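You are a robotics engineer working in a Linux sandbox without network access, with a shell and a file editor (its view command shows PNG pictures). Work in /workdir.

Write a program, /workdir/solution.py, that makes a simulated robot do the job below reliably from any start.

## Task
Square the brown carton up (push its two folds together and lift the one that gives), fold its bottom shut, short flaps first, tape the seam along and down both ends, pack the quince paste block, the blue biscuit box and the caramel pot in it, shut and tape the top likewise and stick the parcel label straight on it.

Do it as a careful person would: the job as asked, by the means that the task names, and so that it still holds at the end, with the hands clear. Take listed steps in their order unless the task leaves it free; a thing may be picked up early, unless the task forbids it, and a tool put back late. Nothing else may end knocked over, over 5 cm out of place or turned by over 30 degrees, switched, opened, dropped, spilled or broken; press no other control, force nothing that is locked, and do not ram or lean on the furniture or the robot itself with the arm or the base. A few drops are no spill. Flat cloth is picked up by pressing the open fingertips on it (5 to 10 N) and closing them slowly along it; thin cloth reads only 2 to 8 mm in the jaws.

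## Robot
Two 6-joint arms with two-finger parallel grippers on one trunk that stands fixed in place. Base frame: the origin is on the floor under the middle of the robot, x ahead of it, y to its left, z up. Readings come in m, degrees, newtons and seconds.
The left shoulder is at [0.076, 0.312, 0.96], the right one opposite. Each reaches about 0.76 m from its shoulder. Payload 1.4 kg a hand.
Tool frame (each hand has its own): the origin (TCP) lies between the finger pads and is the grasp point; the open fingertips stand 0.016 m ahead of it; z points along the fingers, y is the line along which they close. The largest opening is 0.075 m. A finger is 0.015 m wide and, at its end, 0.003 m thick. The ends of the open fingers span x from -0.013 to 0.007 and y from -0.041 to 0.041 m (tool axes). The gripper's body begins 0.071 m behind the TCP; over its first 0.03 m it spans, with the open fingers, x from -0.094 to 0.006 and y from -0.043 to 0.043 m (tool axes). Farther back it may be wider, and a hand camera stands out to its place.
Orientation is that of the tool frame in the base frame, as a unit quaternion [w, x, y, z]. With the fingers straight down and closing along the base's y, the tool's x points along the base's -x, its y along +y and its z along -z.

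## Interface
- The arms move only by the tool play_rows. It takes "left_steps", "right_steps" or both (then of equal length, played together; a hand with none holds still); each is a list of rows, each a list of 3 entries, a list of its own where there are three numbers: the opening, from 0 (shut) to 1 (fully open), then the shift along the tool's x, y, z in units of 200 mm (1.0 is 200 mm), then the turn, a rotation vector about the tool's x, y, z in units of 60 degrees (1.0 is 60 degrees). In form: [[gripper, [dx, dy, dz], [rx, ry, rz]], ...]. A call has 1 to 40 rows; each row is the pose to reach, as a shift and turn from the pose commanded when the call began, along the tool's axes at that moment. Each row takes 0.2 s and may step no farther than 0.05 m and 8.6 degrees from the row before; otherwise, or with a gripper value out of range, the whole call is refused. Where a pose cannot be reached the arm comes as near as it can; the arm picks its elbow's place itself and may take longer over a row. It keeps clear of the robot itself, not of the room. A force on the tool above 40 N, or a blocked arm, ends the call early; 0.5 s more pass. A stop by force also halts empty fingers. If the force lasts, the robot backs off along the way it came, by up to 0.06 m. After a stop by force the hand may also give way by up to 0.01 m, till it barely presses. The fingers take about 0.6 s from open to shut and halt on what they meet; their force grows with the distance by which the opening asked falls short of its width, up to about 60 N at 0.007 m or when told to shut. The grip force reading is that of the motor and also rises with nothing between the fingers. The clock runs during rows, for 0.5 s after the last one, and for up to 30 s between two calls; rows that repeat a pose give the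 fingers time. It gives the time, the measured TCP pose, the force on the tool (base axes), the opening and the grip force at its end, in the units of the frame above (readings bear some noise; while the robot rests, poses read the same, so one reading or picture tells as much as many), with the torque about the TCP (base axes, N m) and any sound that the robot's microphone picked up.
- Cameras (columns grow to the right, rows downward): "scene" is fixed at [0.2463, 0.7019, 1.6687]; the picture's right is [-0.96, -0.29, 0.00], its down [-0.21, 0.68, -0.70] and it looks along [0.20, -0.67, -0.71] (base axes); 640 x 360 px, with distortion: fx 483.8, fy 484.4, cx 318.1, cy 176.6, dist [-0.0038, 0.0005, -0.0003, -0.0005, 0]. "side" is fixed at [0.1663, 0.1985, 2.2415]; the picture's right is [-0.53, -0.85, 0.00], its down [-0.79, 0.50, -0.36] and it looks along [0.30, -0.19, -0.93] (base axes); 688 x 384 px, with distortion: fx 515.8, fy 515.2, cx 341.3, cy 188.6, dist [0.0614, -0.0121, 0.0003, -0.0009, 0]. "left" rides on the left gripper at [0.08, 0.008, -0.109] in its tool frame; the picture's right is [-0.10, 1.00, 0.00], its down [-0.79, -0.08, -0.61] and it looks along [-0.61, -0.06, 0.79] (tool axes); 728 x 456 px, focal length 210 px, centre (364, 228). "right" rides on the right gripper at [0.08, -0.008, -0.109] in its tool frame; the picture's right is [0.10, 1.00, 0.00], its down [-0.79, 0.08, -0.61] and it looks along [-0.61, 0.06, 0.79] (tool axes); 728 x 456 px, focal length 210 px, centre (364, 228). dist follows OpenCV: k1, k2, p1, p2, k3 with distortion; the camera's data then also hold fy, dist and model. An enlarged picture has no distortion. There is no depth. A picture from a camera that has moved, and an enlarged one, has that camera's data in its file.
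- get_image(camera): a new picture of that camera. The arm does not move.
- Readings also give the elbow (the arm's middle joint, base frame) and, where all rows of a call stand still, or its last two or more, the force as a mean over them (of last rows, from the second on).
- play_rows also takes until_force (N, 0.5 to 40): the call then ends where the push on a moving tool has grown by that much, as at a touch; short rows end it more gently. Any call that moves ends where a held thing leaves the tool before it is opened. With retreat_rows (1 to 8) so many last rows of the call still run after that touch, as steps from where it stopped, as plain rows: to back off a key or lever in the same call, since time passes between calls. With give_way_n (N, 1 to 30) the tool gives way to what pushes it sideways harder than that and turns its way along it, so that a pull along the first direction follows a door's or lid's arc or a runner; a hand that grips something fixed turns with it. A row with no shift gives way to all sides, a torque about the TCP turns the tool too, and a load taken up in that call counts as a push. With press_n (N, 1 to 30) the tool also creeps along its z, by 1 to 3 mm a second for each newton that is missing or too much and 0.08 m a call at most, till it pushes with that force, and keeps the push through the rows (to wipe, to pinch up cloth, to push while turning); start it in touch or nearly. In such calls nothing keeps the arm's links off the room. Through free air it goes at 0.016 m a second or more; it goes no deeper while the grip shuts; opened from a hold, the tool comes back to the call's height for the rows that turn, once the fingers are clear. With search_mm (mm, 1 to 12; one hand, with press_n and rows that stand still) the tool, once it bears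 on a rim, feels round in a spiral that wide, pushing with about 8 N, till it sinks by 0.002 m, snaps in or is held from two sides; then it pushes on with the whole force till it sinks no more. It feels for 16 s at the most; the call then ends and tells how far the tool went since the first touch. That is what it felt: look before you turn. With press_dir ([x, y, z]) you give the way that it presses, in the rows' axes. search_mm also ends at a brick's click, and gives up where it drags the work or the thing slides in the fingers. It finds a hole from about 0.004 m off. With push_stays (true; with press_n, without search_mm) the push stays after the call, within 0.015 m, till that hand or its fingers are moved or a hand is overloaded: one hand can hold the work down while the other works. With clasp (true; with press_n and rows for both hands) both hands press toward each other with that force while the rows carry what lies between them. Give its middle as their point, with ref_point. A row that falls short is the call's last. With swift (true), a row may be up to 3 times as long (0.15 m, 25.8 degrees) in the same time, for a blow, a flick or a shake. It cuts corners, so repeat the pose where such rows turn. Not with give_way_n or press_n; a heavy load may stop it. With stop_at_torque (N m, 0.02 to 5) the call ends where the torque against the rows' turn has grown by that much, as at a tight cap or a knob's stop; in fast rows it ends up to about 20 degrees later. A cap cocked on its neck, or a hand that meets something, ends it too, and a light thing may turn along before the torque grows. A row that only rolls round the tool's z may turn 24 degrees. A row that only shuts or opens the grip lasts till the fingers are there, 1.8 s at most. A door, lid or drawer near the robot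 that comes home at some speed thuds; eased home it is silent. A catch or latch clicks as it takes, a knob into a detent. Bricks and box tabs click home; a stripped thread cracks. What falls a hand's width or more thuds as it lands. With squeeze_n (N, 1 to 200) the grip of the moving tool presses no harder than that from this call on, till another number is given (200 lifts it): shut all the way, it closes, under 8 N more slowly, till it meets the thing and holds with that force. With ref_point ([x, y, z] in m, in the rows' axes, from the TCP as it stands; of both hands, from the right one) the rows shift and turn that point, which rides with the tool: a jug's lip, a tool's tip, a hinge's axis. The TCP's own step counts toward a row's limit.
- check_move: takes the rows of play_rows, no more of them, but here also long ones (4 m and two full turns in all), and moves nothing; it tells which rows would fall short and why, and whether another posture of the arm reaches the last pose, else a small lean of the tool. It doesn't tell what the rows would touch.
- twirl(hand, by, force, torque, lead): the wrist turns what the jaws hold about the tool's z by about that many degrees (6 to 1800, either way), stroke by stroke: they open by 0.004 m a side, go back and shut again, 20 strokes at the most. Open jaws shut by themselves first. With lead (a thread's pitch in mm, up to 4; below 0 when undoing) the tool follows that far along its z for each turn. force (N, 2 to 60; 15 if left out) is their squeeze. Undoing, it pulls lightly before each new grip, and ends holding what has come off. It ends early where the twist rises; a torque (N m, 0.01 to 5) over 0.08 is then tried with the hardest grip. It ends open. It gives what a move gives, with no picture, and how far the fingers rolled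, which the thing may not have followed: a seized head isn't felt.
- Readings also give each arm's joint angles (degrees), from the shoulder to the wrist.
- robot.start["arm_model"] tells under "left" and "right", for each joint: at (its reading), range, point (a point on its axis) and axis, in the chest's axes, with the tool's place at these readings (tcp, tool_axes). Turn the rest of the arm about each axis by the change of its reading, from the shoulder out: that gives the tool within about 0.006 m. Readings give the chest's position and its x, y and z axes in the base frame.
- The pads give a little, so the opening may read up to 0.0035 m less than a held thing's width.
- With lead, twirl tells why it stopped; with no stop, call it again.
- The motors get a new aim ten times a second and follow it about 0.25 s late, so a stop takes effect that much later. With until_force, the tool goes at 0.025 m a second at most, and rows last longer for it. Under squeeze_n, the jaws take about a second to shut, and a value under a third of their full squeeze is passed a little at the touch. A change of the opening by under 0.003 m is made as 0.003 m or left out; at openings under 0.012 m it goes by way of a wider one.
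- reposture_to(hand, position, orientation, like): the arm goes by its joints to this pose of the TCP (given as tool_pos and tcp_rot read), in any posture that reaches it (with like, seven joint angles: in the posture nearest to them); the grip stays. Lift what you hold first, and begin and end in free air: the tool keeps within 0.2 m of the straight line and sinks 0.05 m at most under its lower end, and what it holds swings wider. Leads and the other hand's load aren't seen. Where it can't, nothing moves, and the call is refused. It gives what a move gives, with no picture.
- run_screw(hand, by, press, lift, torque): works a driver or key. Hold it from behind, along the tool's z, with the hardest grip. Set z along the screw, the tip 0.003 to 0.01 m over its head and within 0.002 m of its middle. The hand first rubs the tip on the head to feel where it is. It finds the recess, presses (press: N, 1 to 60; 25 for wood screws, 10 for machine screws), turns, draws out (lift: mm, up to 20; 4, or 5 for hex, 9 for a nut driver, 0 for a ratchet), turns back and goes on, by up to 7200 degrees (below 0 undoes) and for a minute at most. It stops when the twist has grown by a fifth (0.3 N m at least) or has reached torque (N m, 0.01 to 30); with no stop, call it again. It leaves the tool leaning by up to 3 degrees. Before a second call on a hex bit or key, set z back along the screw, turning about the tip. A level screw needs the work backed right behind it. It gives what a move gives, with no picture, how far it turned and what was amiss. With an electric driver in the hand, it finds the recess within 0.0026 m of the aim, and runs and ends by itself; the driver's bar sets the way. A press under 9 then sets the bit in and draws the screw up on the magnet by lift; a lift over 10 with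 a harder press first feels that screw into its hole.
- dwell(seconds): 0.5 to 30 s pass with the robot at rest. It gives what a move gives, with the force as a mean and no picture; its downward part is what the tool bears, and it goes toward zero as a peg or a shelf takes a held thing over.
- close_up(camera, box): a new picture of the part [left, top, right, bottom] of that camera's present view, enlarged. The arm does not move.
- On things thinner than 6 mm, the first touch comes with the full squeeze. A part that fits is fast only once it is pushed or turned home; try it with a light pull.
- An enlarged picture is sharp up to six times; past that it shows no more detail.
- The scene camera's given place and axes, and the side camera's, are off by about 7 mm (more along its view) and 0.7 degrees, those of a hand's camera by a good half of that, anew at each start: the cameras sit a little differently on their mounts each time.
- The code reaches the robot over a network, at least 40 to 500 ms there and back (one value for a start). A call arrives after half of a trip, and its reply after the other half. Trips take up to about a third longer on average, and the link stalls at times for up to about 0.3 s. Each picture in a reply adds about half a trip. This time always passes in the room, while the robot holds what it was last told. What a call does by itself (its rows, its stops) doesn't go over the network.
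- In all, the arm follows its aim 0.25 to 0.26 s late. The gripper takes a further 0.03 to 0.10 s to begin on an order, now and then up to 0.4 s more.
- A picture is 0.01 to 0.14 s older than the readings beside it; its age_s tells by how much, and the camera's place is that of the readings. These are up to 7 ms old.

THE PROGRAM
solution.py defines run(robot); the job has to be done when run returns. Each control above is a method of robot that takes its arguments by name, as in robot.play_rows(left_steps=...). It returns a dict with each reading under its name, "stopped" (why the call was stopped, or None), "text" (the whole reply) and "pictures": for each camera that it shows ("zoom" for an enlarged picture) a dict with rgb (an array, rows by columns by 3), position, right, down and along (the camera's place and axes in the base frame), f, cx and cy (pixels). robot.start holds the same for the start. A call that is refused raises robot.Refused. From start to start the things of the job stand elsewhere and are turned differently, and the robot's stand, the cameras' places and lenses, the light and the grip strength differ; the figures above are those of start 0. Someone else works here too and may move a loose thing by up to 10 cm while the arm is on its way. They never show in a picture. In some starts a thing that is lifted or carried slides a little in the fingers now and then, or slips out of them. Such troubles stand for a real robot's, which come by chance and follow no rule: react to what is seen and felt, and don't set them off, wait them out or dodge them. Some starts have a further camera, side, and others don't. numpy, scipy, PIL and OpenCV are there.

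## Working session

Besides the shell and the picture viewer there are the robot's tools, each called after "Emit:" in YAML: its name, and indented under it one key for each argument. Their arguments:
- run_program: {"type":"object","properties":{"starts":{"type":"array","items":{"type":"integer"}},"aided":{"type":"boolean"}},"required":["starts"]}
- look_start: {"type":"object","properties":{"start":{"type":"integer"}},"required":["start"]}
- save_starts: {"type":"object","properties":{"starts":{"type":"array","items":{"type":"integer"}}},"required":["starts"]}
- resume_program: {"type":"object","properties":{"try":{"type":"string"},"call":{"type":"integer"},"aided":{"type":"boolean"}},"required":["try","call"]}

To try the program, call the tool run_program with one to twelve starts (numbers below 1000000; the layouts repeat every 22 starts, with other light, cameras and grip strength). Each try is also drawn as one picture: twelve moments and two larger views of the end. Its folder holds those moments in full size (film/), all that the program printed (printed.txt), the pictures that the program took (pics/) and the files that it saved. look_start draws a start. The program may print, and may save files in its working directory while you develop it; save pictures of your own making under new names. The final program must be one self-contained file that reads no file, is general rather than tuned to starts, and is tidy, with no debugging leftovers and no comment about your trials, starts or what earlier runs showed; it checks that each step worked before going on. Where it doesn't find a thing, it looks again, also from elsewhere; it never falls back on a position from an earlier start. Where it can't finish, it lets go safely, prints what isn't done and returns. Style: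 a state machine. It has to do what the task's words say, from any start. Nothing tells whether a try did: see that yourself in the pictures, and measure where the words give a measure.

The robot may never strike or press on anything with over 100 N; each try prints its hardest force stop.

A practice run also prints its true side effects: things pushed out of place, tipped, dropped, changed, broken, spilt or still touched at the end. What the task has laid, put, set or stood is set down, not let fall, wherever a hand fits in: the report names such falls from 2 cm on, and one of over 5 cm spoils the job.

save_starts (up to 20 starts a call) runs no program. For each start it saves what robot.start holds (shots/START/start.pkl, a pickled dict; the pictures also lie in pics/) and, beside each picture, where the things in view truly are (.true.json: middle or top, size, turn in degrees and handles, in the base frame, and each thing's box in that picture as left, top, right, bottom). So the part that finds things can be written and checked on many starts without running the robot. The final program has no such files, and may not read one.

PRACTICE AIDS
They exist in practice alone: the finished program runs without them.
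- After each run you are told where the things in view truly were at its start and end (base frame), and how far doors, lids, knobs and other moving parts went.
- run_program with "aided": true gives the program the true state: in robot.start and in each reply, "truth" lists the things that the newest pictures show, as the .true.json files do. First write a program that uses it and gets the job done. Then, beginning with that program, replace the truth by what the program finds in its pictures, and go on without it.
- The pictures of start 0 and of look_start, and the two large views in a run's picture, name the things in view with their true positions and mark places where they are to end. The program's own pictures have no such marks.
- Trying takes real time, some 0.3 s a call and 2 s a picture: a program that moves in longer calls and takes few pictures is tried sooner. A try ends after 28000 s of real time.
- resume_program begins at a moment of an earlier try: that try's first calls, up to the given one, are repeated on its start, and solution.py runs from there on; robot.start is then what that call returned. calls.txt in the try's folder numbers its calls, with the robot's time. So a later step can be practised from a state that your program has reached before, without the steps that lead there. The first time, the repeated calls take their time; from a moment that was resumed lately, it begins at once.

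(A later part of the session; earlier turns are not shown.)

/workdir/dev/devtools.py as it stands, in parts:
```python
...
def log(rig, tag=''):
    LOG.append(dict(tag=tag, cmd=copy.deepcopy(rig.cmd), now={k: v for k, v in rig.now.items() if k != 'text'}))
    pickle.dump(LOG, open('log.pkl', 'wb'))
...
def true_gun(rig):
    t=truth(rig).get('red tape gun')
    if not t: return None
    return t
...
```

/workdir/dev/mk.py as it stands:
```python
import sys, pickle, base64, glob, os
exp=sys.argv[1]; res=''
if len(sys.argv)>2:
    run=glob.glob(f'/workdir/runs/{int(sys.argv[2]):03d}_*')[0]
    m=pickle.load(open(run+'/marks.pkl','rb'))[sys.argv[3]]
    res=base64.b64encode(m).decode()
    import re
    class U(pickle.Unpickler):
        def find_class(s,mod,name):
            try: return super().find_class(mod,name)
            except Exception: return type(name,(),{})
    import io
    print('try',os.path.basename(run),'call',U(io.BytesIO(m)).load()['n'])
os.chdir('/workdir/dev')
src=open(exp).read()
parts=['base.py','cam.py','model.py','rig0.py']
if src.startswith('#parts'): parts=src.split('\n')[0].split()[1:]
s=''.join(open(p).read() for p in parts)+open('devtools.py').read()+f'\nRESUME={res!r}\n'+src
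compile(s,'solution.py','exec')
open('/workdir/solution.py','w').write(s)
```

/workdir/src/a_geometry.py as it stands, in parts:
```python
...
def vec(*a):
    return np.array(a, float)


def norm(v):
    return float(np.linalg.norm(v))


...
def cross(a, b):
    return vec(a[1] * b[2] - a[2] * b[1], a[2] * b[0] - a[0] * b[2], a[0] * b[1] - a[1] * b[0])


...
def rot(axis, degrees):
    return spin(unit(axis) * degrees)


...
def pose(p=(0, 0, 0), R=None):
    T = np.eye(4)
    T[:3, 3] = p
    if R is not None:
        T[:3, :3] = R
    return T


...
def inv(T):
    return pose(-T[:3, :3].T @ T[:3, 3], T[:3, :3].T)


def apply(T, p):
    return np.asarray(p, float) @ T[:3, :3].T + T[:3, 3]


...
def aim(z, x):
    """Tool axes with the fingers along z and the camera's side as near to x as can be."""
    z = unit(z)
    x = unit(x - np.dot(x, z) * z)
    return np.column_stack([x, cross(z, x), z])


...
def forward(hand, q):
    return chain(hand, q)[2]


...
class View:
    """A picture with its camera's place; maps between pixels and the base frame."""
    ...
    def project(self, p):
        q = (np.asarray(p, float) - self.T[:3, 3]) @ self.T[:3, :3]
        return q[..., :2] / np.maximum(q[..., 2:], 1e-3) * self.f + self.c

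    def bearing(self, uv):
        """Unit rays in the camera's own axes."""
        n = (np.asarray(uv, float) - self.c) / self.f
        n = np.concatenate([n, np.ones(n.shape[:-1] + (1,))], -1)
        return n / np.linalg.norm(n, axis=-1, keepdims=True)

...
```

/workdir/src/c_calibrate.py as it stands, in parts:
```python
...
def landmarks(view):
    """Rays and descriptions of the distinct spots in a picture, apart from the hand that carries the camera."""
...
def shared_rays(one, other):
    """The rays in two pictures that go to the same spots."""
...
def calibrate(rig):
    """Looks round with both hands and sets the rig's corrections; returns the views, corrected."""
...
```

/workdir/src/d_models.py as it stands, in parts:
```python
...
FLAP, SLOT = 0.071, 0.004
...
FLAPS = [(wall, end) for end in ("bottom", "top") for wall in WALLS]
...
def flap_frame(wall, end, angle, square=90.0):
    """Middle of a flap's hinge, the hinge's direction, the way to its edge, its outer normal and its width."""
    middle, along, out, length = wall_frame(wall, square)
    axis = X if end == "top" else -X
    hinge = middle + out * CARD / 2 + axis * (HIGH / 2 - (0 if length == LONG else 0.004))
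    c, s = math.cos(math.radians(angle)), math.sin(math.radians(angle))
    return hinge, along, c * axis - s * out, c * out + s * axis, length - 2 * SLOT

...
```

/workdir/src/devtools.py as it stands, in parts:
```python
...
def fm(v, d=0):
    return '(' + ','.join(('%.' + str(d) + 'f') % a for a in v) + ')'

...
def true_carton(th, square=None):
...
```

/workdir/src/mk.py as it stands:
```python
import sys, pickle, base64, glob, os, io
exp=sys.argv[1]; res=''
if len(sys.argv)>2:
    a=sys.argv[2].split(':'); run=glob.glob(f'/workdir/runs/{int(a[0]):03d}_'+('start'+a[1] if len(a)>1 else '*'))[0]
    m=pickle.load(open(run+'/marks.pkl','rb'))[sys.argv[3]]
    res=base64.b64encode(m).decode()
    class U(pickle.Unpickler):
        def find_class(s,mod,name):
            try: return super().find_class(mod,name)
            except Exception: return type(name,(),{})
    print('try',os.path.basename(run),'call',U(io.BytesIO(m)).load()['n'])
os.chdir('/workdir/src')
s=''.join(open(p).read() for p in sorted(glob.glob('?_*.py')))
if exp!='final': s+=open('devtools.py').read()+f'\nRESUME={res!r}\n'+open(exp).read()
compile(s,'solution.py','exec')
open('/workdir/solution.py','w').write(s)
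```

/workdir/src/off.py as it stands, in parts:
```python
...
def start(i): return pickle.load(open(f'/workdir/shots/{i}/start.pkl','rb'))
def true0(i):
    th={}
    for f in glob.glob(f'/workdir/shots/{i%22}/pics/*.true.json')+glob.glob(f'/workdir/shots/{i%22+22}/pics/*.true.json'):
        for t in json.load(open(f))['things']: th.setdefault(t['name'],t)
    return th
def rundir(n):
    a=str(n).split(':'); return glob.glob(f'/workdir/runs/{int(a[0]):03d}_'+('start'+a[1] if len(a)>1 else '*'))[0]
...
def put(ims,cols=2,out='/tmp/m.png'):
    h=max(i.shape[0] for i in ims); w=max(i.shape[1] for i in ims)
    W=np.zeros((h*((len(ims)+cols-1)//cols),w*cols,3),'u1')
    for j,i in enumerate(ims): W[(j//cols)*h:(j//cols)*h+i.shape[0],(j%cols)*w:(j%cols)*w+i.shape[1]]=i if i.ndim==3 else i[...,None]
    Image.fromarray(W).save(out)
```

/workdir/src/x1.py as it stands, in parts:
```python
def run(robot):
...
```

Emit:
run_program:
  starts: [0,13,4]
  aided: true

```text
start 0: the program ran to its end; ended at 35 s after 36 calls; force stops 0; side effects: none; picture: runs/053_start0/film.png
truly, at the start (base frame, m): brown carton middle [0.511, -0.118, 0.742], turned -80.0 degrees; quince paste block middle [0.629, 0.25, 0.758], turned 25.0 degrees; brown carton inside top [0.467, -0.125, 0.813], turned -80.0 degrees; blue biscuit box middle [0.497, 0.12, 0.761], turned -5.0 degrees; caramel pot middle [0.458, 0.241, 0.764], turned 73.0 degrees; parcel label middle [0.722, 0.029, 0.815], turned -103.0 degrees; brown carton left bottom flap middle [0.424, -0.097, 0.748], turned to 0.0 degrees (shut 90.0, open 0.0); brown carton front bottom flap middle [0.426, -0.132, 0.742], turned to 0.0 degrees (shut 90.0, open 0.0); brown carton left wall middle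 [0.505, -0.083, 0.748], turned to 2.0 degrees (shut 90.0, open 0.0); brown carton back bottom flap middle [0.449, -0.27, 0.751], turned to 0.0 degrees (shut 90.0, open 0.0); brown carton back wall middle [0.534, -0.256, 0.751], turned to 178.0 degrees (shut 90.0, open 0.0); brown carton left top flap middle [0.586, -0.069, 0.748], turned to 0.0 degrees (shut 90.0, open 0.0); brown carton front top flap middle [0.596, -0.103, 0.742], turned to 0.0 degrees (shut 90.0, open 0.0); brown carton back top flap middle [0.62, -0.241, 0.751], turned to 0.0 degrees (shut 90.0, open 0.0)
truly, at the end (base frame, m): brown carton middle [0.511, -0.118, 0.742], turned -80.0 degrees; quince paste block middle [0.629, 0.25, 0.758], turned 25.0 degrees; brown carton inside top [0.467, -0.125, 0.813], turned -80.0 degrees; blue biscuit box middle [0.497, 0.12, 0.761], turned -5.0 degrees; caramel pot middle [0.458, 0.241, 0.764], turned 73.0 degrees; parcel label middle [0.722, 0.029, 0.815], turned -103.0 degrees; brown carton left bottom flap middle [0.424, -0.097, 0.748], turned to 0.0 degrees (shut 90.0, open 0.0); brown carton front bottom flap middle [0.426, -0.132, 0.742], turned to 0.0 degrees (shut 90.0, open 0.0); brown carton left wall middle [0.505, -0.083, 0.748], turned to 2.0 degrees (shut 90.0, open 0.0); brown carton back bottom flap middle [0.449, -0.27, 0.751], turned to 0.0 degrees (shut 90.0, open 0.0); brown carton back wall middle [0.534, -0.256, 0.751], turned to 178.0 degrees (shut 90.0, open 0.0); brown carton left top flap middle [0.586, -0.069, 0.748], turned to 0.0 degrees (shut 90.0, open 0.0); brown carton front top flap middle [0.596, -0.103, 0.742], turned to 0.0 degrees (shut 90.0, open 0.0); brown carton back top flap middle [0.62, -0.241, 0.751],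 turned to 0.0 degrees (shut 90.0, open 0.0)
truly, parts that move: brown carton left bottom flap turns from 90 (shut) to 0 (open) degrees: 0 at the start, 0 to 0 on the way, 0 at the end; brown carton front bottom flap turns from 90 (shut) to 0 (open) degrees: 0 at the start, 0 to 0 on the way, 0 at the end; brown carton left wall turns from 90 (shut) to 0 (open) degrees: 2 at the start, 2 to 2 on the way, 2 at the end; brown carton back bottom flap turns from 90 (shut) to 0 (open) degrees: 0 at the start, 0 to 0 on the way, 0 at the end; brown carton back wall turns from 90 (shut) to 0 (open) degrees: 178 at the start, 178 to 178 on the way, 178 at the end; brown carton left top flap turns from 90 (shut) to 0 (open) degrees: 0 at the start, 0 to 0 on the way, 0 at the end; brown carton front top flap turns from 90 (shut) to 0 (open) degrees: 0 at the start, 0 to 0 on the way, 0 at the end; brown carton back top flap turns from 90 (shut) to 0 (open) degrees: 0 at the start, 0 to 0 on the way, 0 at the end
misfit 0.069 cpu 30.2
left (3.2,-0.7,1.3,-5.9,1.7,-0.6)
right (-2.1,-0.2,1.0,0.9,1.3,-0.1)
MARK cal 36 t 34.6

start 13: the program ran to its end; ended at 37 s after 36 calls; force stops 0; side effects: none; picture: runs/053_start13/film.png
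truly, at the start (base frame, m): brown carton middle [0.475, -0.08, 0.742], turned -90.0 degrees; quince paste block middle [0.361, 0.182, 0.758], turned -178.0 degrees; brown carton inside top [0.43, -0.08, 0.813], turned -90.0 degrees; blue biscuit box middle [0.61, 0.275, 0.761], turned -114.0 degrees; caramel pot middle [0.45, 0.358, 0.764], turned 125.0 degrees; parcel label middle [0.665, 0.11, 0.815], turned -90.0 degrees; brown carton front bottom flap middle [0.389, -0.08, 0.742], turned to 0.0 degrees (shut 90.0, open 0.0); brown carton left bottom flap middle [0.393, -0.045, 0.748], turned to 0.0 degrees (shut 90.0, open 0.0); brown carton back bottom flap middle [0.389, -0.22, 0.751], turned to 0.0 degrees (shut 90.0, open 0.0); brown carton right bottom flap middle [0.393, -0.255, 0.744], turned to -0.0 degrees (shut 90.0, open 0.0); brown carton left wall middle [0.475, -0.045, 0.748], turned to 2.0 degrees (shut 90.0, open 0.0); brown carton back wall middle [0.475, -0.22, 0.751], turned to 178.0 degrees (shut 90.0, open 0.0); brown carton right wall middle [0.475, -0.255, 0.744], turned to 2.0 degrees (shut 90.0, open 0.0); brown carton left top flap middle [0.557, -0.045, 0.748], turned to 0.0 degrees (shut 90.0, open 0.0); brown carton front top flap middle [0.561, -0.08, 0.742], turned to 0.0 degrees (shut 90.0, open 0.0); brown carton back top flap middle [0.561, -0.22, 0.751], turned to 0.0 degrees (shut 90.0, open 0.0)
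truly, at the end (base frame, m): quince paste block middle [0.361, 0.182, 0.758], turned -178.0 degrees; brown carton inside top [0.43, -0.08, 0.813], turned -90.0 degrees; blue biscuit box middle [0.61, 0.275, 0.761], turned -114.0 degrees; caramel pot middle [0.45, 0.358, 0.764], turned 125.0 degrees; parcel label middle [0.665, 0.11, 0.815], turned -90.0 degrees; brown carton back bottom flap middle [0.389, -0.22, 0.751], turned to 0.0 degrees (shut 90.0, open 0.0); brown carton back wall middle [0.475, -0.22, 0.751], turned to 178.0 degrees (shut 90.0, open 0.0); brown carton front bottom flap middle [0.389, -0.08, 0.742], turned to 0.0 degrees (shut 90.0, open 0.0); brown carton left bottom flap middle [0.393, -0.045, 0.748], turned to 0.0 degrees (shut 90.0, open 0.0); brown carton left wall middle [0.475, -0.045, 0.748], turned to 2.0 degrees (shut 90.0, open 0.0); brown carton right bottom flap middle [0.393, -0.255, 0.744], turned to -0.0 degrees (shut 90.0, open 0.0); brown carton right wall middle [0.475, -0.255, 0.744], turned to 2.0 degrees (shut 90.0, open 0.0); brown carton back top flap middle [0.561, -0.22, 0.751], turned to 0.0 degrees (shut 90.0, open 0.0); brown carton left top flap middle [0.557, -0.045, 0.748], turned to 0.0 degrees (shut 90.0, open 0.0); brown carton front top flap middle [0.561, -0.08, 0.742], turned to 0.0 degrees (shut 90.0, open 0.0); brown carton right top flap middle [0.557, -0.255, 0.744], turned to -0.0 degrees (shut 90.0, open 0.0)
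truly, parts that move: brown carton front bottom flap turns from 90 (shut) to 0 (open) degrees: 0 at the start, 0 to 0 on the way, 0 at the end; brown carton left bottom flap turns from 90 (shut) to 0 (open) degrees: 0 at the start, 0 to 0 on the way, 0 at the end; brown carton back bottom flap turns from 90 (shut) to 0 (open) degrees: 0 at the start, 0 to 0 on the way, 0 at the end; brown carton right bottom flap turns from 90 (shut) to 0 (open) degrees: -0 at the start, -0 to -0 on the way, -0 at the end; brown carton left wall turns from 90 (shut) to 0 (open) degrees: 2 at the start, 2 to 2 on the way, 2 at the end; brown carton back wall turns from 90 (shut) to 0 (open) degrees: 178 at the start, 178 to 178 on the way, 178 at the end; brown carton right wall turns from 90 (shut) to 0 (open) degrees: 2 at the start, 2 to 2 on the way, 2 at the end; brown carton left top flap turns from 90 (shut) to 0 (open) degrees: 0 at the start, 0 to 0 on the way, 0 at the end
misfit 0.080 cpu 28.2
left (1.4,0.5,0.4,-5.3,-0.1,3.4)
right (-2.3,0.1,0.9,-1.3,-0.9,1.6)
MARK cal 36 t 36.7

start 4: the program ran to its end; ended at 43 s after 36 calls; force stops 0; side effects: none; picture: runs/053_start4/film.png
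truly, at the start (base frame, m): brown carton middle [0.501, -0.182, 0.742], turned -92.0 degrees; quince paste block middle [0.415, 0.153, 0.758], turned 79.0 degrees; brown carton inside top [0.457, -0.181, 0.813], turned -92.0 degrees; blue biscuit box middle [0.528, 0.059, 0.761], turned 1.0 degrees; caramel pot middle [0.717, 0.164, 0.764], turned 160.0 degrees; parcel label middle [0.702, -0.113, 0.815], turned -79.0 degrees; brown carton back bottom flap middle [0.411, -0.32, 0.751], turned to 0.0 degrees (shut 90.0, open 0.0); brown carton front bottom flap middle [0.415, -0.18, 0.742], turned to 0.0 degrees (shut 90.0, open 0.0); brown carton left bottom flap middle [0.42, -0.145, 0.748], turned to 0.0 degrees (shut 90.0, open 0.0); brown carton right bottom flap middle [0.414, -0.355, 0.744], turned to -0.0 degrees (shut 90.0, open 0.0); brown carton back wall middle [0.497, -0.322, 0.751], turned to 178.0 degrees (shut 90.0, open 0.0); brown carton left wall middle [0.502, -0.147, 0.748], turned to 2.0 degrees (shut 90.0, open 0.0); brown carton right wall middle [0.497, -0.357, 0.744], turned to 2.0 degrees (shut 90.0, open 0.0); brown carton back top flap middle [0.584, -0.324, 0.751], turned to 0.0 degrees (shut 90.0, open 0.0); brown carton front top flap middle [0.587, -0.184, 0.742], turned to 0.0 degrees (shut 90.0, open 0.0); brown carton left top flap middle [0.585, -0.149, 0.748], turned to 0.0 degrees (shut 90.0, open 0.0)
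truly, at the end (base frame, m): quince paste block middle [0.415, 0.153, 0.758], turned 79.0 degrees; brown carton inside top [0.457, -0.181, 0.813], turned -92.0 degrees; blue biscuit box middle [0.528, 0.059, 0.761], turned 1.0 degrees; caramel pot middle [0.717, 0.164, 0.764], turned 160.0 degrees; parcel label middle [0.702, -0.113, 0.815], turned -79.0 degrees; brown carton left bottom flap middle [0.42, -0.145, 0.748], turned to 0.0 degrees (shut 90.0, open 0.0); brown carton left wall middle [0.502, -0.147, 0.748], turned to 2.0 degrees (shut 90.0, open 0.0); brown carton front bottom flap middle [0.415, -0.18, 0.742], turned to 0.0 degrees (shut 90.0, open 0.0); brown carton left top flap middle [0.585, -0.149, 0.748], turned to 0.0 degrees (shut 90.0, open 0.0); brown carton back bottom flap middle [0.411, -0.32, 0.751], turned to 0.0 degrees (shut 90.0, open 0.0); brown carton front top flap middle [0.587, -0.184, 0.742], turned to 0.0 degrees (shut 90.0, open 0.0); brown carton back wall middle [0.497, -0.322, 0.751], turned to 178.0 degrees (shut 90.0, open 0.0); brown carton right bottom flap middle [0.414, -0.355, 0.744], turned to -0.0 degrees (shut 90.0, open 0.0); brown carton right wall middle [0.497, -0.357, 0.744], turned to 2.0 degrees (shut 90.0, open 0.0); brown carton back top flap middle [0.584, -0.324, 0.751], turned to 0.0 degrees (shut 90.0, open 0.0); brown carton right top flap middle [0.579, -0.359, 0.744], turned to -0.0 degrees (shut 90.0, open 0.0)
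truly, parts that move: brown carton back bottom flap turns from 90 (shut) to 0 (open) degrees: 0 at the start, 0 to 0 on the way, 0 at the end; brown carton front bottom flap turns from 90 (shut) to 0 (open) degrees: 0 at the start, 0 to 0 on the way, 0 at the end; brown carton left bottom flap turns from 90 (shut) to 0 (open) degrees: 0 at the start, 0 to 0 on the way, 0 at the end; brown carton right bottom flap turns from 90 (shut) to 0 (open) degrees: -0 at the start, -0 to -0 on the way, -0 at the end; brown carton back wall turns from 90 (shut) to 0 (open) degrees: 178 at the start, 178 to 178 on the way, 178 at the end; brown carton left wall turns from 90 (shut) to 0 (open) degrees: 2 at the start, 2 to 2 on the way, 2 at the end; brown carton right wall turns from 90 (shut) to 0 (open) degrees: 2 at the start, 2 to 2 on the way, 2 at the end; brown carton back top flap turns from 90 (shut) to 0 (open) degrees: 0 at the start, 0 to 0 on the way, 0 at the end
misfit 0.088 cpu 20.7
left (1.5,-0.5,0.3,0.6,2.2,-2.4)
right (-0.3,0.4,0.4,2.4,1.0,-0.1)
MARK cal 36 t 41.9
```

```bash
cd /workdir/src
cat >> off.py <<'E'
def mkview(d):
    v=View.__new__(View); v.__dict__.update(d); return v
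def survey(n):
    V,th=pickle.load(open(rundir(n)+'/survey.pkl','rb')); return [mkview(d) for d in V],th
def line(im,v,P,col,closed=True):
    P=np.asarray(P)
    if (apply(inv(v.T),P)[:,2]>0.03).all(): cv2.polylines(im,[np.int32(np.clip(v.project(P),-3000,3000)*16)],closed,col,1,cv2.LINE_AA,4)
def draw_truth(v,th):
    im=v.rgb.copy()
    for n,t in th.items():
        if 'carton' in n or 'size' not in t or 'gun' in n or 'feeder' in n: continue
        s=vec(*t['size'])/2; R=rot(Z,t['yaw']); c=np.array(t['centre'])
        line(im,v,[c+R@(s*(a,b,1)) for a,b in ((1,1),(1,-1),(-1,-1),(-1,1))],(0,255,0))
    C,sq,fl=true_carton(th)
    for w,e in FLAPS:
        if w in ('back','left') or sq>20:
            h,a,d,n,wd=flap_frame(w,e,fl.get((w,e),0),sq); line(im,v,apply(C,[h+a*wd/2,h+a*wd/2+d*FLAP,h-a*wd/2+d*FLAP,h-a*wd/2]),(255,255,0))
    return im
E
cat > /tmp/a.py <<'E'
exec(open('/workdir/src/off.py').read())
V,th=survey('53:0')
print([v.camera for v in V])
put([cv2.resize(draw_truth(v,th),(485,304),interpolation=cv2.INTER_AREA) for v in V if v.camera=='left']+[cv2.resize(draw_truth(v,th),(485,304),interpolation=cv2.INTER_AREA) for v in V if v.camera=='right'][:5],3)
E
python3 /tmp/a.py
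```

```text
['scene', 'right', 'left', 'side', 'left', 'right', 'left', 'right', 'left', 'right', 'left', 'right', 'left', 'right', 'scene', 'right', 'left', 'side', 'left', 'right', 'left', 'right', 'left', 'right']
```

View /tmp/m.png

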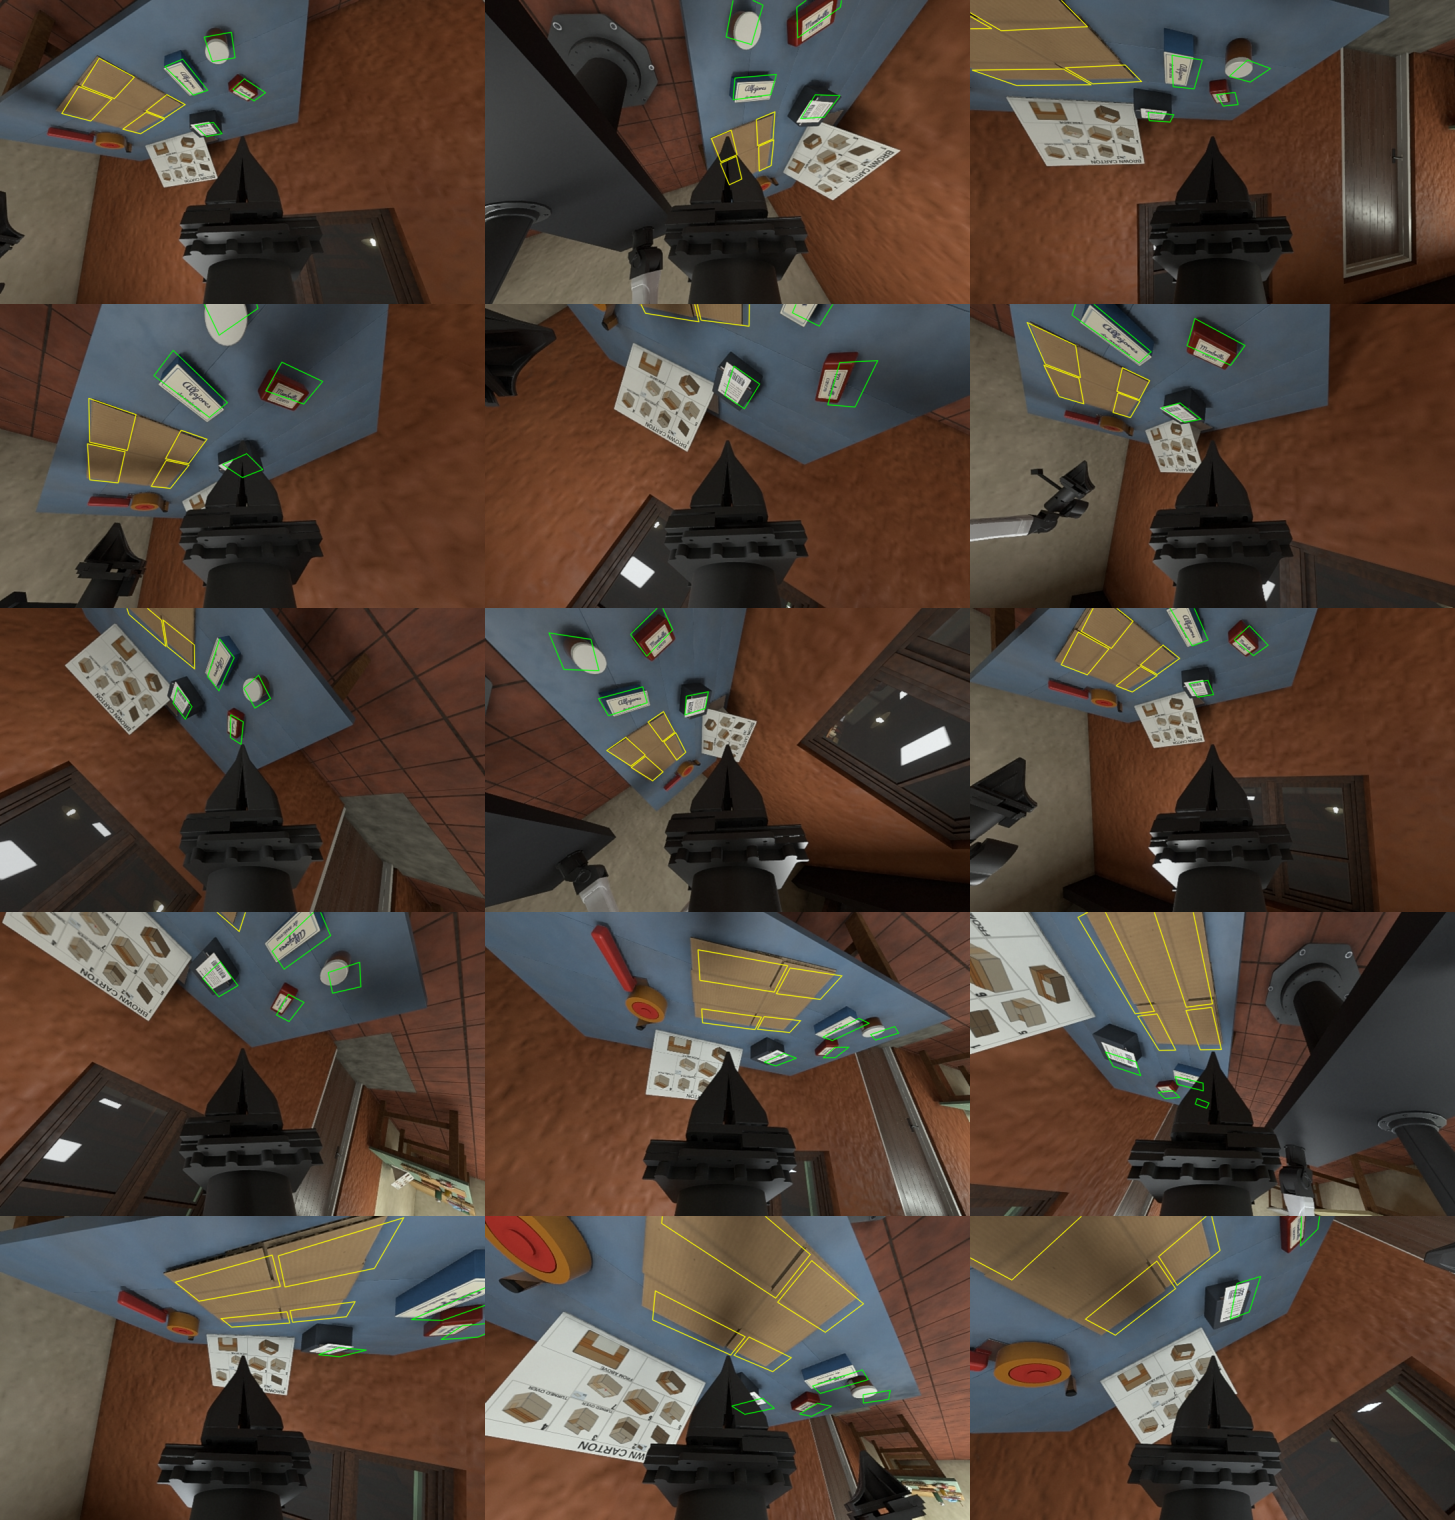

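```bash
cd /workdir/src; cat > /tmp/a.py <<'E'
exec(open('/workdir/src/off.py').read())
for s in (0,13,4):
    shots=[(mkview(d),q) for d,q in pickle.load(open(rundir('53:%d'%s)+'/shots.pkl','rb'))]
    t=time.time(); spots=[landmarks(v) for v,_ in shots]; t1=time.time()
    links=[(i,j,shared_rays(spots[i],spots[j])) for i,j in itertools.combinations(range(len(shots)),2) if norm(shots[i][0].T[:3,3]-shots[j][0].T[:3,3])>0.04]
    links=[l for l in links if l[2]]; print(t1-t,time.time()-t1)
    pickle.dump(links,open('/tmp/links%d.pkl'%s,'wb'))
    from collections import Counter
    c=Counter(); n=Counter()
    for i,j,r in links: k=tuple(sorted((shots[i][0].camera,shots[j][0].camera))); c[k]+=1; n[k]+=len(r[0])
    print({k:(c[k],n[k]) for k in c})
    for v,q in shots[:6]:
        if q is not None: M=inv(forward(v.camera,q))@v.T; print(v.camera,M[:3,3]*1000,M[:3,2],v.f,v.c,v.rgb.shape)
s=start(0)['pictures']['left']; print({k:v for k,v in s.items() if k!='rgb'})
E
python3 /tmp/a.py
```

```text
1.4857430458068848 14.33049201965332
{('right', 'scene'): (10, 143), ('left', 'scene'): (13, 337), ('scene', 'side'): (4, 158), ('left', 'right'): (46, 1182), ('right', 'right'): (24, 648), ('left', 'left'): (29, 988), ('left', 'side'): (13, 293), ('right', 'side'): (12, 267)}
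right [  79.8648   -7.7589 -109.672 ] [-0.6085  0.0597  0.7913] [209.6 209.6] [363.5 227.5] (456, 728, 3)
left [  80.9508    7.568  -109.7054] [-0.6066 -0.0603  0.7927] [209.6 209.6] [363.5 227.5] (456, 728, 3)
left [  80.8786    7.713  -109.9501] [-0.6085 -0.0605  0.7912] [209.6 209.6] [363.5 227.5] (456, 728, 3)
right [  79.7809   -8.0491 -109.3635] [-0.6094  0.0597  0.7906] [209.6 209.6] [363.5 227.5] (456, 728, 3)
1.4935634136199951 12.053508520126343
{('right', 'scene'): (15, 344), ('scene', 'side'): (4, 92), ('left', 'scene'): (13, 301), ('left', 'right'): (36, 747), ('right', 'right'): (25, 606), ('left', 'left'): (20, 654), ('left', 'side'): (12, 313), ('right', 'side'): (12, 302)}
right [  80.0602   -7.7996 -109.5981] [-0.6081  0.059   0.7917] [209.6 209.6] [363.5 227.5] (456, 728, 3)
left [  81.1402    7.8979 -109.9375] [-0.6094 -0.061   0.7905] [209.6 209.6] [363.5 227.5] (456, 728, 3)
left [  80.6829    7.6154 -110.0265] [-0.6104 -0.0615  0.7897] [209.6 209.6] [363.5 227.5] (456, 728, 3)
right [  79.8983   -7.9759 -109.2746] [-0.6078  0.0605  0.7917] [209.6 209.6] [363.5 227.5] (456, 728, 3)
1.5235390663146973 11.490554332733154
{('scene', 'side'): (4, 78), ('left', 'scene'): (8, 141), ('right', 'scene'): (5, 74), ('left', 'right'): (19, 383), ('right', 'right'): (8, 147), ('left', 'left'): (15, 349), ('left', 'side'): (15, 344), ('right', 'side'): (13, 294)}
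right [  79.9298   -8.154  -109.7414] [-0.6082  0.0599  0.7915] [209.6 209.6] [363.5 227.5] (456, 728, 3)
left [  80.5919    8.0373 -109.5114] [-0.6079 -0.0594  0.7918] [209.6 209.6] [363.5 227.5] (456, 728, 3)
left [  80.5614    7.8465 -110.0977] [-0.6096 -0.06    0.7905] [209.6 209.6] [363.5 227.5] (456, 728, 3)
right [  79.5566   -7.7953 -109.1515] [-0.6089  0.0618  0.7909] [209.6 209.6] [363.5 227.5] (456, 728, 3)
{'position': array([0.2444, 0.5317, 1.0647]), 'right': array([0.0942, 0.9954, 0.016 ]), 'down': array([ 0.788 , -0.0843,  0.6099]), 'along': array([ 0.6084, -0.0448, -0.7923]), 'f': 209.6, 'cx': 364.0, 'cy': 228.0, 'age_s': 0.034}
```

```bash
cd /workdir/src; cat > /tmp/a.py <<'E'
exec(open('/workdir/src/off.py').read())
def chroma(rgb):
    L=np.log(cv2.GaussianBlur(rgb.astype('f4'),(0,0),0.8)+6); return np.dstack([L[...,0]-L[...,2],L[...,0]-L[...,1],L.mean(2)])
rows=[]
for i in range(0,40,3):
    s=start(i); th=true0(i)
    for cam in ('scene','side'):
        if cam not in s['pictures']: continue
        v=View(s['pictures'][cam],cam); c=chroma(v.rgb)
        P=np.array([(x,y,.74) for x in np.arange(.4,.7,.02) for y in np.arange(-.6,.25,.02)]); uv=np.int32(v.project(P)); ok=(uv>=0).all(1)&(uv[:,0]<c.shape[1])&(uv[:,1]<c.shape[0]); C=c[uv[ok,1],uv[ok,0]]
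        tb=C[C[:,0]<np.percentile(C[:,0],45)]; t=np.median(tb,0)
        out='%d %s table %s sd %s'%(i,cam,fm(t,2),fm(tb.std(0),2))
        for n,dz in (('brown carton back wall',0),('caramel pot',.024)):
            if n in th:
                u=np.int32(v.project(vec(*th[n]['centre'])+dz*Z))
                if 0<=u[0]<c.shape[1] and 0<=u[1]<c.shape[0]: out+=' '+n[-4:]+fm(c[u[1],u[0]]-t,2)
        print(out)
ims=[]
for s in (0,13,4):
    V,th=survey('53:%d'%s); v=V[8 if s else 9]; c=chroma(v.rgb); t=np.median(c[c[...,0]<-0.2],0); print(t)
    ims+=[v.rgb,np.uint8(np.clip(np.dstack([(c[...,0]-t[0])*90+70,(c[...,1]-t[1])*150+70,(c[...,2]-t[2])*80+128]),0,255))]
put(ims,2)
E
python3 /tmp/a.py
```

```text
0 scene table (-0.23,-0.13,4.47) sd (0.09,0.05,0.26) wall(0.81,0.37,0.08)  pot(0.22,0.11,0.37)
0 side table (-0.25,-0.13,4.62) sd (0.02,0.02,0.08) wall(0.79,0.36,0.04)  pot(0.32,0.15,0.61)
3 scene table (-0.19,-0.10,4.60) sd (0.06,0.03,0.13) wall(0.59,0.27,-0.53)  pot(0.30,0.14,0.56)
3 side table (-0.22,-0.10,4.76) sd (0.02,0.01,0.10) wall(0.80,0.34,0.01)  pot(0.30,0.14,0.54)
6 scene table (-0.30,-0.14,4.54) sd (0.07,0.04,0.16) wall(0.85,0.38,0.01)  pot(0.38,0.18,0.65)
6 side table (-0.34,-0.17,4.62) sd (0.02,0.01,0.08) wall(0.79,0.36,-0.05)  pot(0.35,0.17,0.63)
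9 scene table (-0.14,-0.06,4.35) sd (0.09,0.05,0.15) wall(0.81,0.36,0.17)  pot(0.03,0.01,-0.25)
9 side table (-0.20,-0.11,4.43) sd (0.04,0.03,0.11) wall(0.81,0.35,0.13)  pot(0.34,0.15,0.71)
12 scene table (-0.22,-0.13,4.60) sd (0.09,0.06,0.21) wall(0.82,0.37,-0.01)  pot(0.50,0.24,-1.31)
12 side table (-0.35,-0.18,4.53) sd (0.02,0.02,0.12) wall(0.34,0.17,-0.88)  pot(0.35,0.16,0.54)
15 scene table (-0.31,-0.14,4.85) sd (0.07,0.04,0.14) wall(0.78,0.33,0.08)  pot(0.33,0.15,0.59)
15 side table (-0.32,-0.13,4.89) sd (0.03,0.02,0.09) wall(0.78,0.34,0.08)  pot(0.35,0.16,0.55)
18 scene table (-0.20,-0.12,4.56) sd (0.09,0.05,0.26) wall(0.81,0.36,0.13)  pot(0.03,0.01,0.01)
18 side table (-0.19,-0.11,4.45) sd (0.02,0.02,0.09) wall(0.80,0.35,0.11)  pot(0.34,0.16,0.63)
21 scene table (-0.22,-0.10,4.57) sd (0.13,0.07,0.35) wall(0.82,0.35,-0.04)  pot(0.42,0.23,-1.37)
21 side table (-0.18,-0.09,4.55) sd (0.07,0.04,0.21) wall(0.34,0.20,-0.87)  pot(0.35,0.15,0.44)
24 scene table (-0.25,-0.13,4.50) sd (0.04,0.03,0.13) wall(0.82,0.37,0.06)  pot(0.33,0.16,0.62)
24 side table (-0.12,-0.06,4.53) sd (0.02,0.01,0.10) wall(0.80,0.35,0.03)  pot(0.32,0.14,0.53)
27 scene table (-0.29,-0.13,4.75) sd (0.08,0.05,0.19) wall(0.82,0.36,0.06)  pot(0.24,0.11,0.26)
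27 side table (-0.29,-0.13,4.92) sd (0.02,0.01,0.10) wall(0.77,0.33,0.03)  pot(0.31,0.15,0.58)
30 scene table (-0.35,-0.12,4.59) sd (0.05,0.03,0.15) wall(0.78,0.35,0.05)  pot(0.32,0.14,0.68)
30 side table (-0.32,-0.17,4.42) sd (0.05,0.03,0.10) wall(0.79,0.34,0.02)  pot(0.32,0.14,0.67)
33 scene table (-0.15,-0.09,4.62) sd (0.05,0.03,0.13) wall(0.79,0.34,0.16)  pot(0.02,0.01,0.03)
33 side table (-0.17,-0.10,4.59) sd (0.03,0.02,0.14) wall(0.82,0.36,0.07)  pot(0.34,0.16,0.71)
36 scene table (-0.22,-0.10,4.67) sd (0.11,0.06,0.34) wall(0.87,0.37,-0.48)  pot(0.34,0.16,0.63)
36 side table (-0.21,-0.08,4.71) sd (0.03,0.02,0.12) wall(0.24,0.12,-0.46)  pot(0.34,0.15,0.60)
39 scene table (-0.19,-0.10,4.53) sd (0.08,0.05,0.18) wall(0.30,0.17,-1.15)  pot(0.32,0.15,0.67)
39 side table (-0.17,-0.08,4.73) sd (0.02,0.01,0.10) wall(0.79,0.34,-0.04)  pot(0.31,0.14,0.64)
[-0.3009 -0.1666  4.6972]
[-0.2257 -0.1031  4.6521]
[-0.2532 -0.1188  4.3612]
```

View /tmp/m.png

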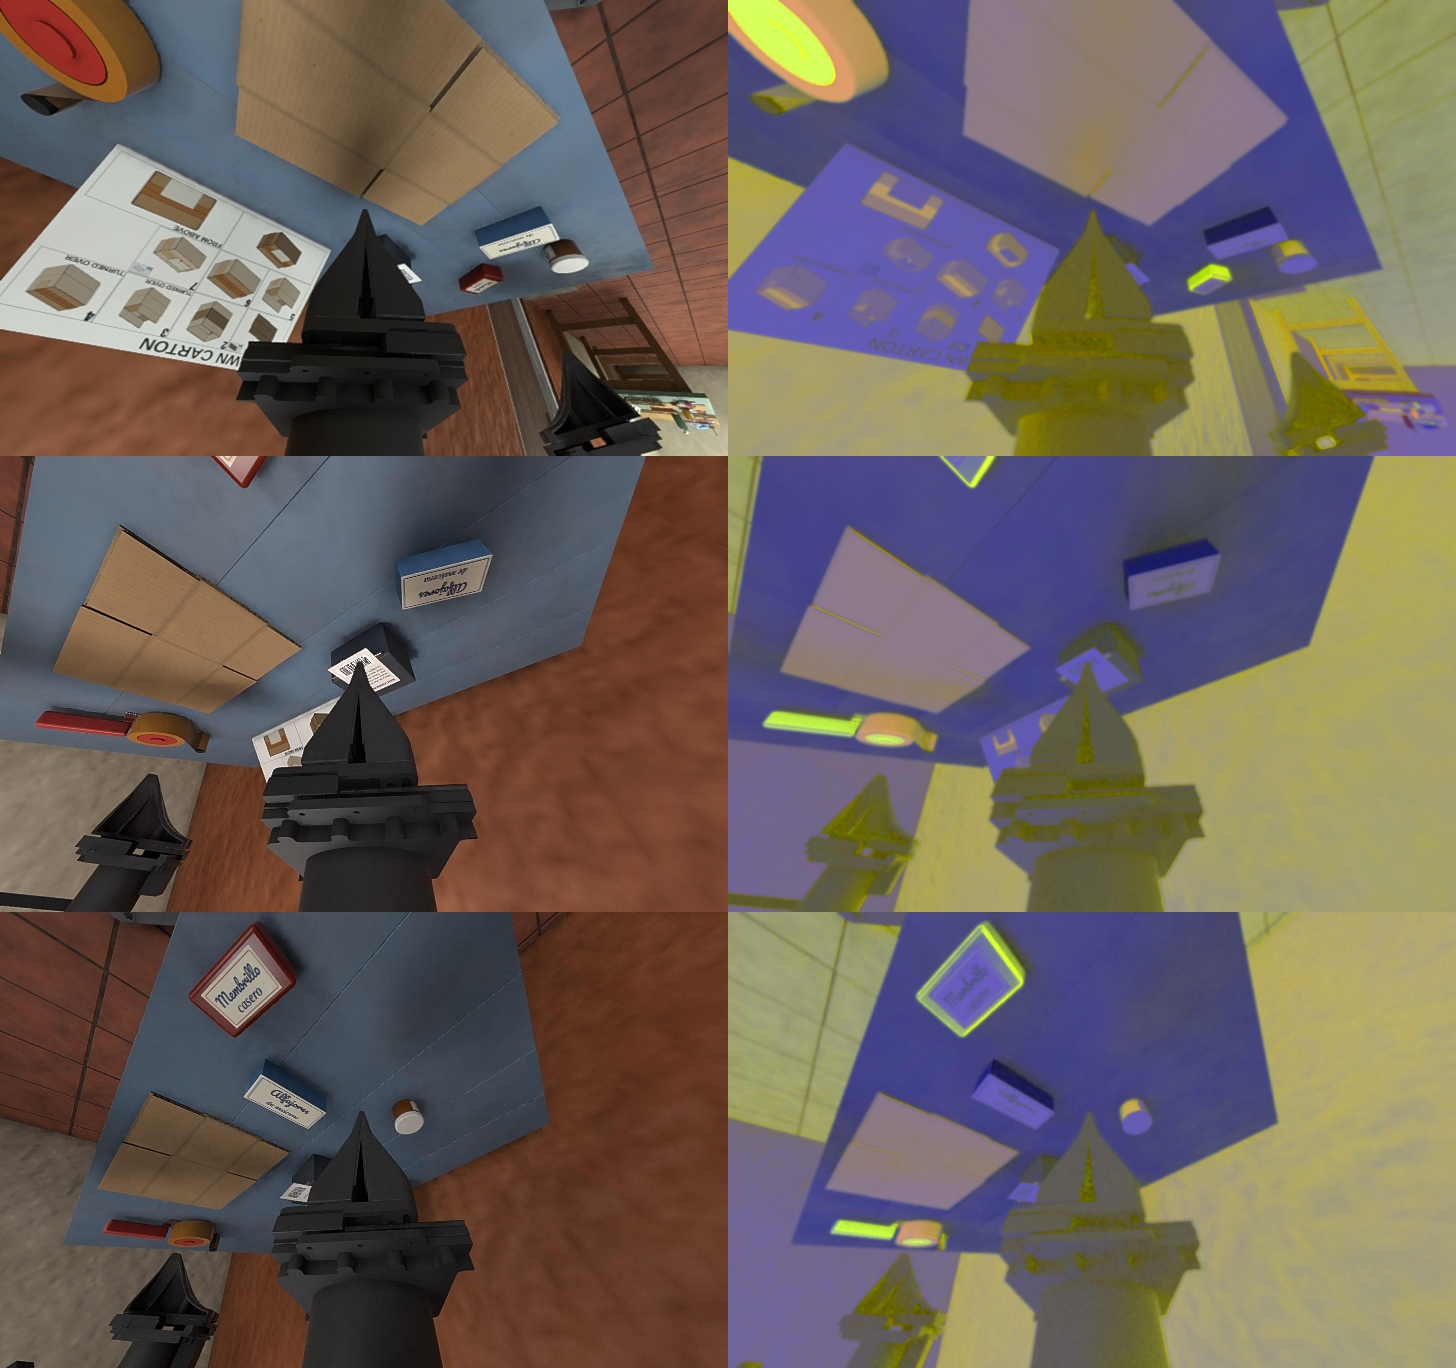

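```bash
cd /workdir/src; cat > /tmp/a.py <<'E'
exec(open('/workdir/src/off.py').read())
V,th=survey('53:13')
for n,t in th.items():
    if 'flap' not in n and 'wall' not in n: print({k:v for k,v in t.items() if k!='box'})
ims=[]
for v,name,h in ((V[9],'red tape gun',.15),(V[11],'red tape gun',.15),(V[8],'label feeder',.1),(V[10],'label feeder',.1),(V[8],'caramel pot',.07),(V[12],'quince paste block',.08)):
    p=vec(*th[name]['centre']); w=View.__new__(View); d=p-v.T[:3,3]; R=aim(d,cross(d,Z)); w.T=pose(v.T[:3,3],R); w.f=vec(1,1)*240*norm(d)/h; w.c=vec(240,200)
    g=np.dstack(np.meshgrid(np.arange(480),np.arange(400))); uv=v.project(w.T[:3,3]+w.bearing(g)@R.T).astype('f4'); ims.append(np.uint8(255*(cv2.remap(v.rgb,uv[...,0],uv[...,1],cv2.INTER_CUBIC)/255)**.7))
put(ims,3)
E
python3 /tmp/a.py
```

```text
{'name': 'brown carton', 'centre': [0.475, -0.08, 0.742], 'size': [0.21, 0.101, 0.004], 'yaw': -90.0, 'tilt': 0, 'foot_top_z': [0.74, 0.743]}
{'name': 'quince paste block', 'centre': [0.361, 0.182, 0.758], 'size': [0.1, 0.052, 0.036], 'yaw': -178.0, 'tilt': 0, 'foot_top_z': [0.74, 0.776]}
{'name': 'brown carton inside', 'top': [0.43, -0.08, 0.813], 'size': [0.198, 0.128], 'yaw': -90.0}
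{'name': 'blue biscuit box', 'centre': [0.61, 0.275, 0.761], 'size': [0.11, 0.05, 0.042], 'yaw': -114.0, 'tilt': 0, 'foot_top_z': [0.74, 0.782]}
{'name': 'caramel pot', 'centre': [0.45, 0.358, 0.764], 'size': [0.054, 0.054, 0.048], 'yaw': 125.0, 'tilt': 0, 'foot_top_z': [0.74, 0.788]}
{'name': 'parcel label', 'centre': [0.665, 0.11, 0.815], 'size': [0.076, 0.114, 0.0], 'yaw': -90.0, 'tilt': 0, 'foot_top_z': [0.814, 0.816]}
{'name': 'red tape gun', 'centre': [0.514, -0.466, 0.769], 'size': [0.307, 0.125, 0.058], 'yaw': 10.0, 'tilt': 0, 'foot_top_z': [0.74, 0.798], 'handles': [[0.425, -0.499, 0.769]]}
{'name': 'label feeder', 'centre': [0.691, 0.11, 0.777], 'size': [0.12, 0.118, 0.075], 'yaw': -90.0, 'tilt': 0, 'foot_top_z': [0.74, 0.815]}
{'name': 'carton leaflet', 'centre': [0.879, -0.23, 0.873], 'size': [0.42, 0.193, 0.265], 'yaw': -90.0, 'tilt': 0, 'foot_top_z': [0.74, 1.005]}
```

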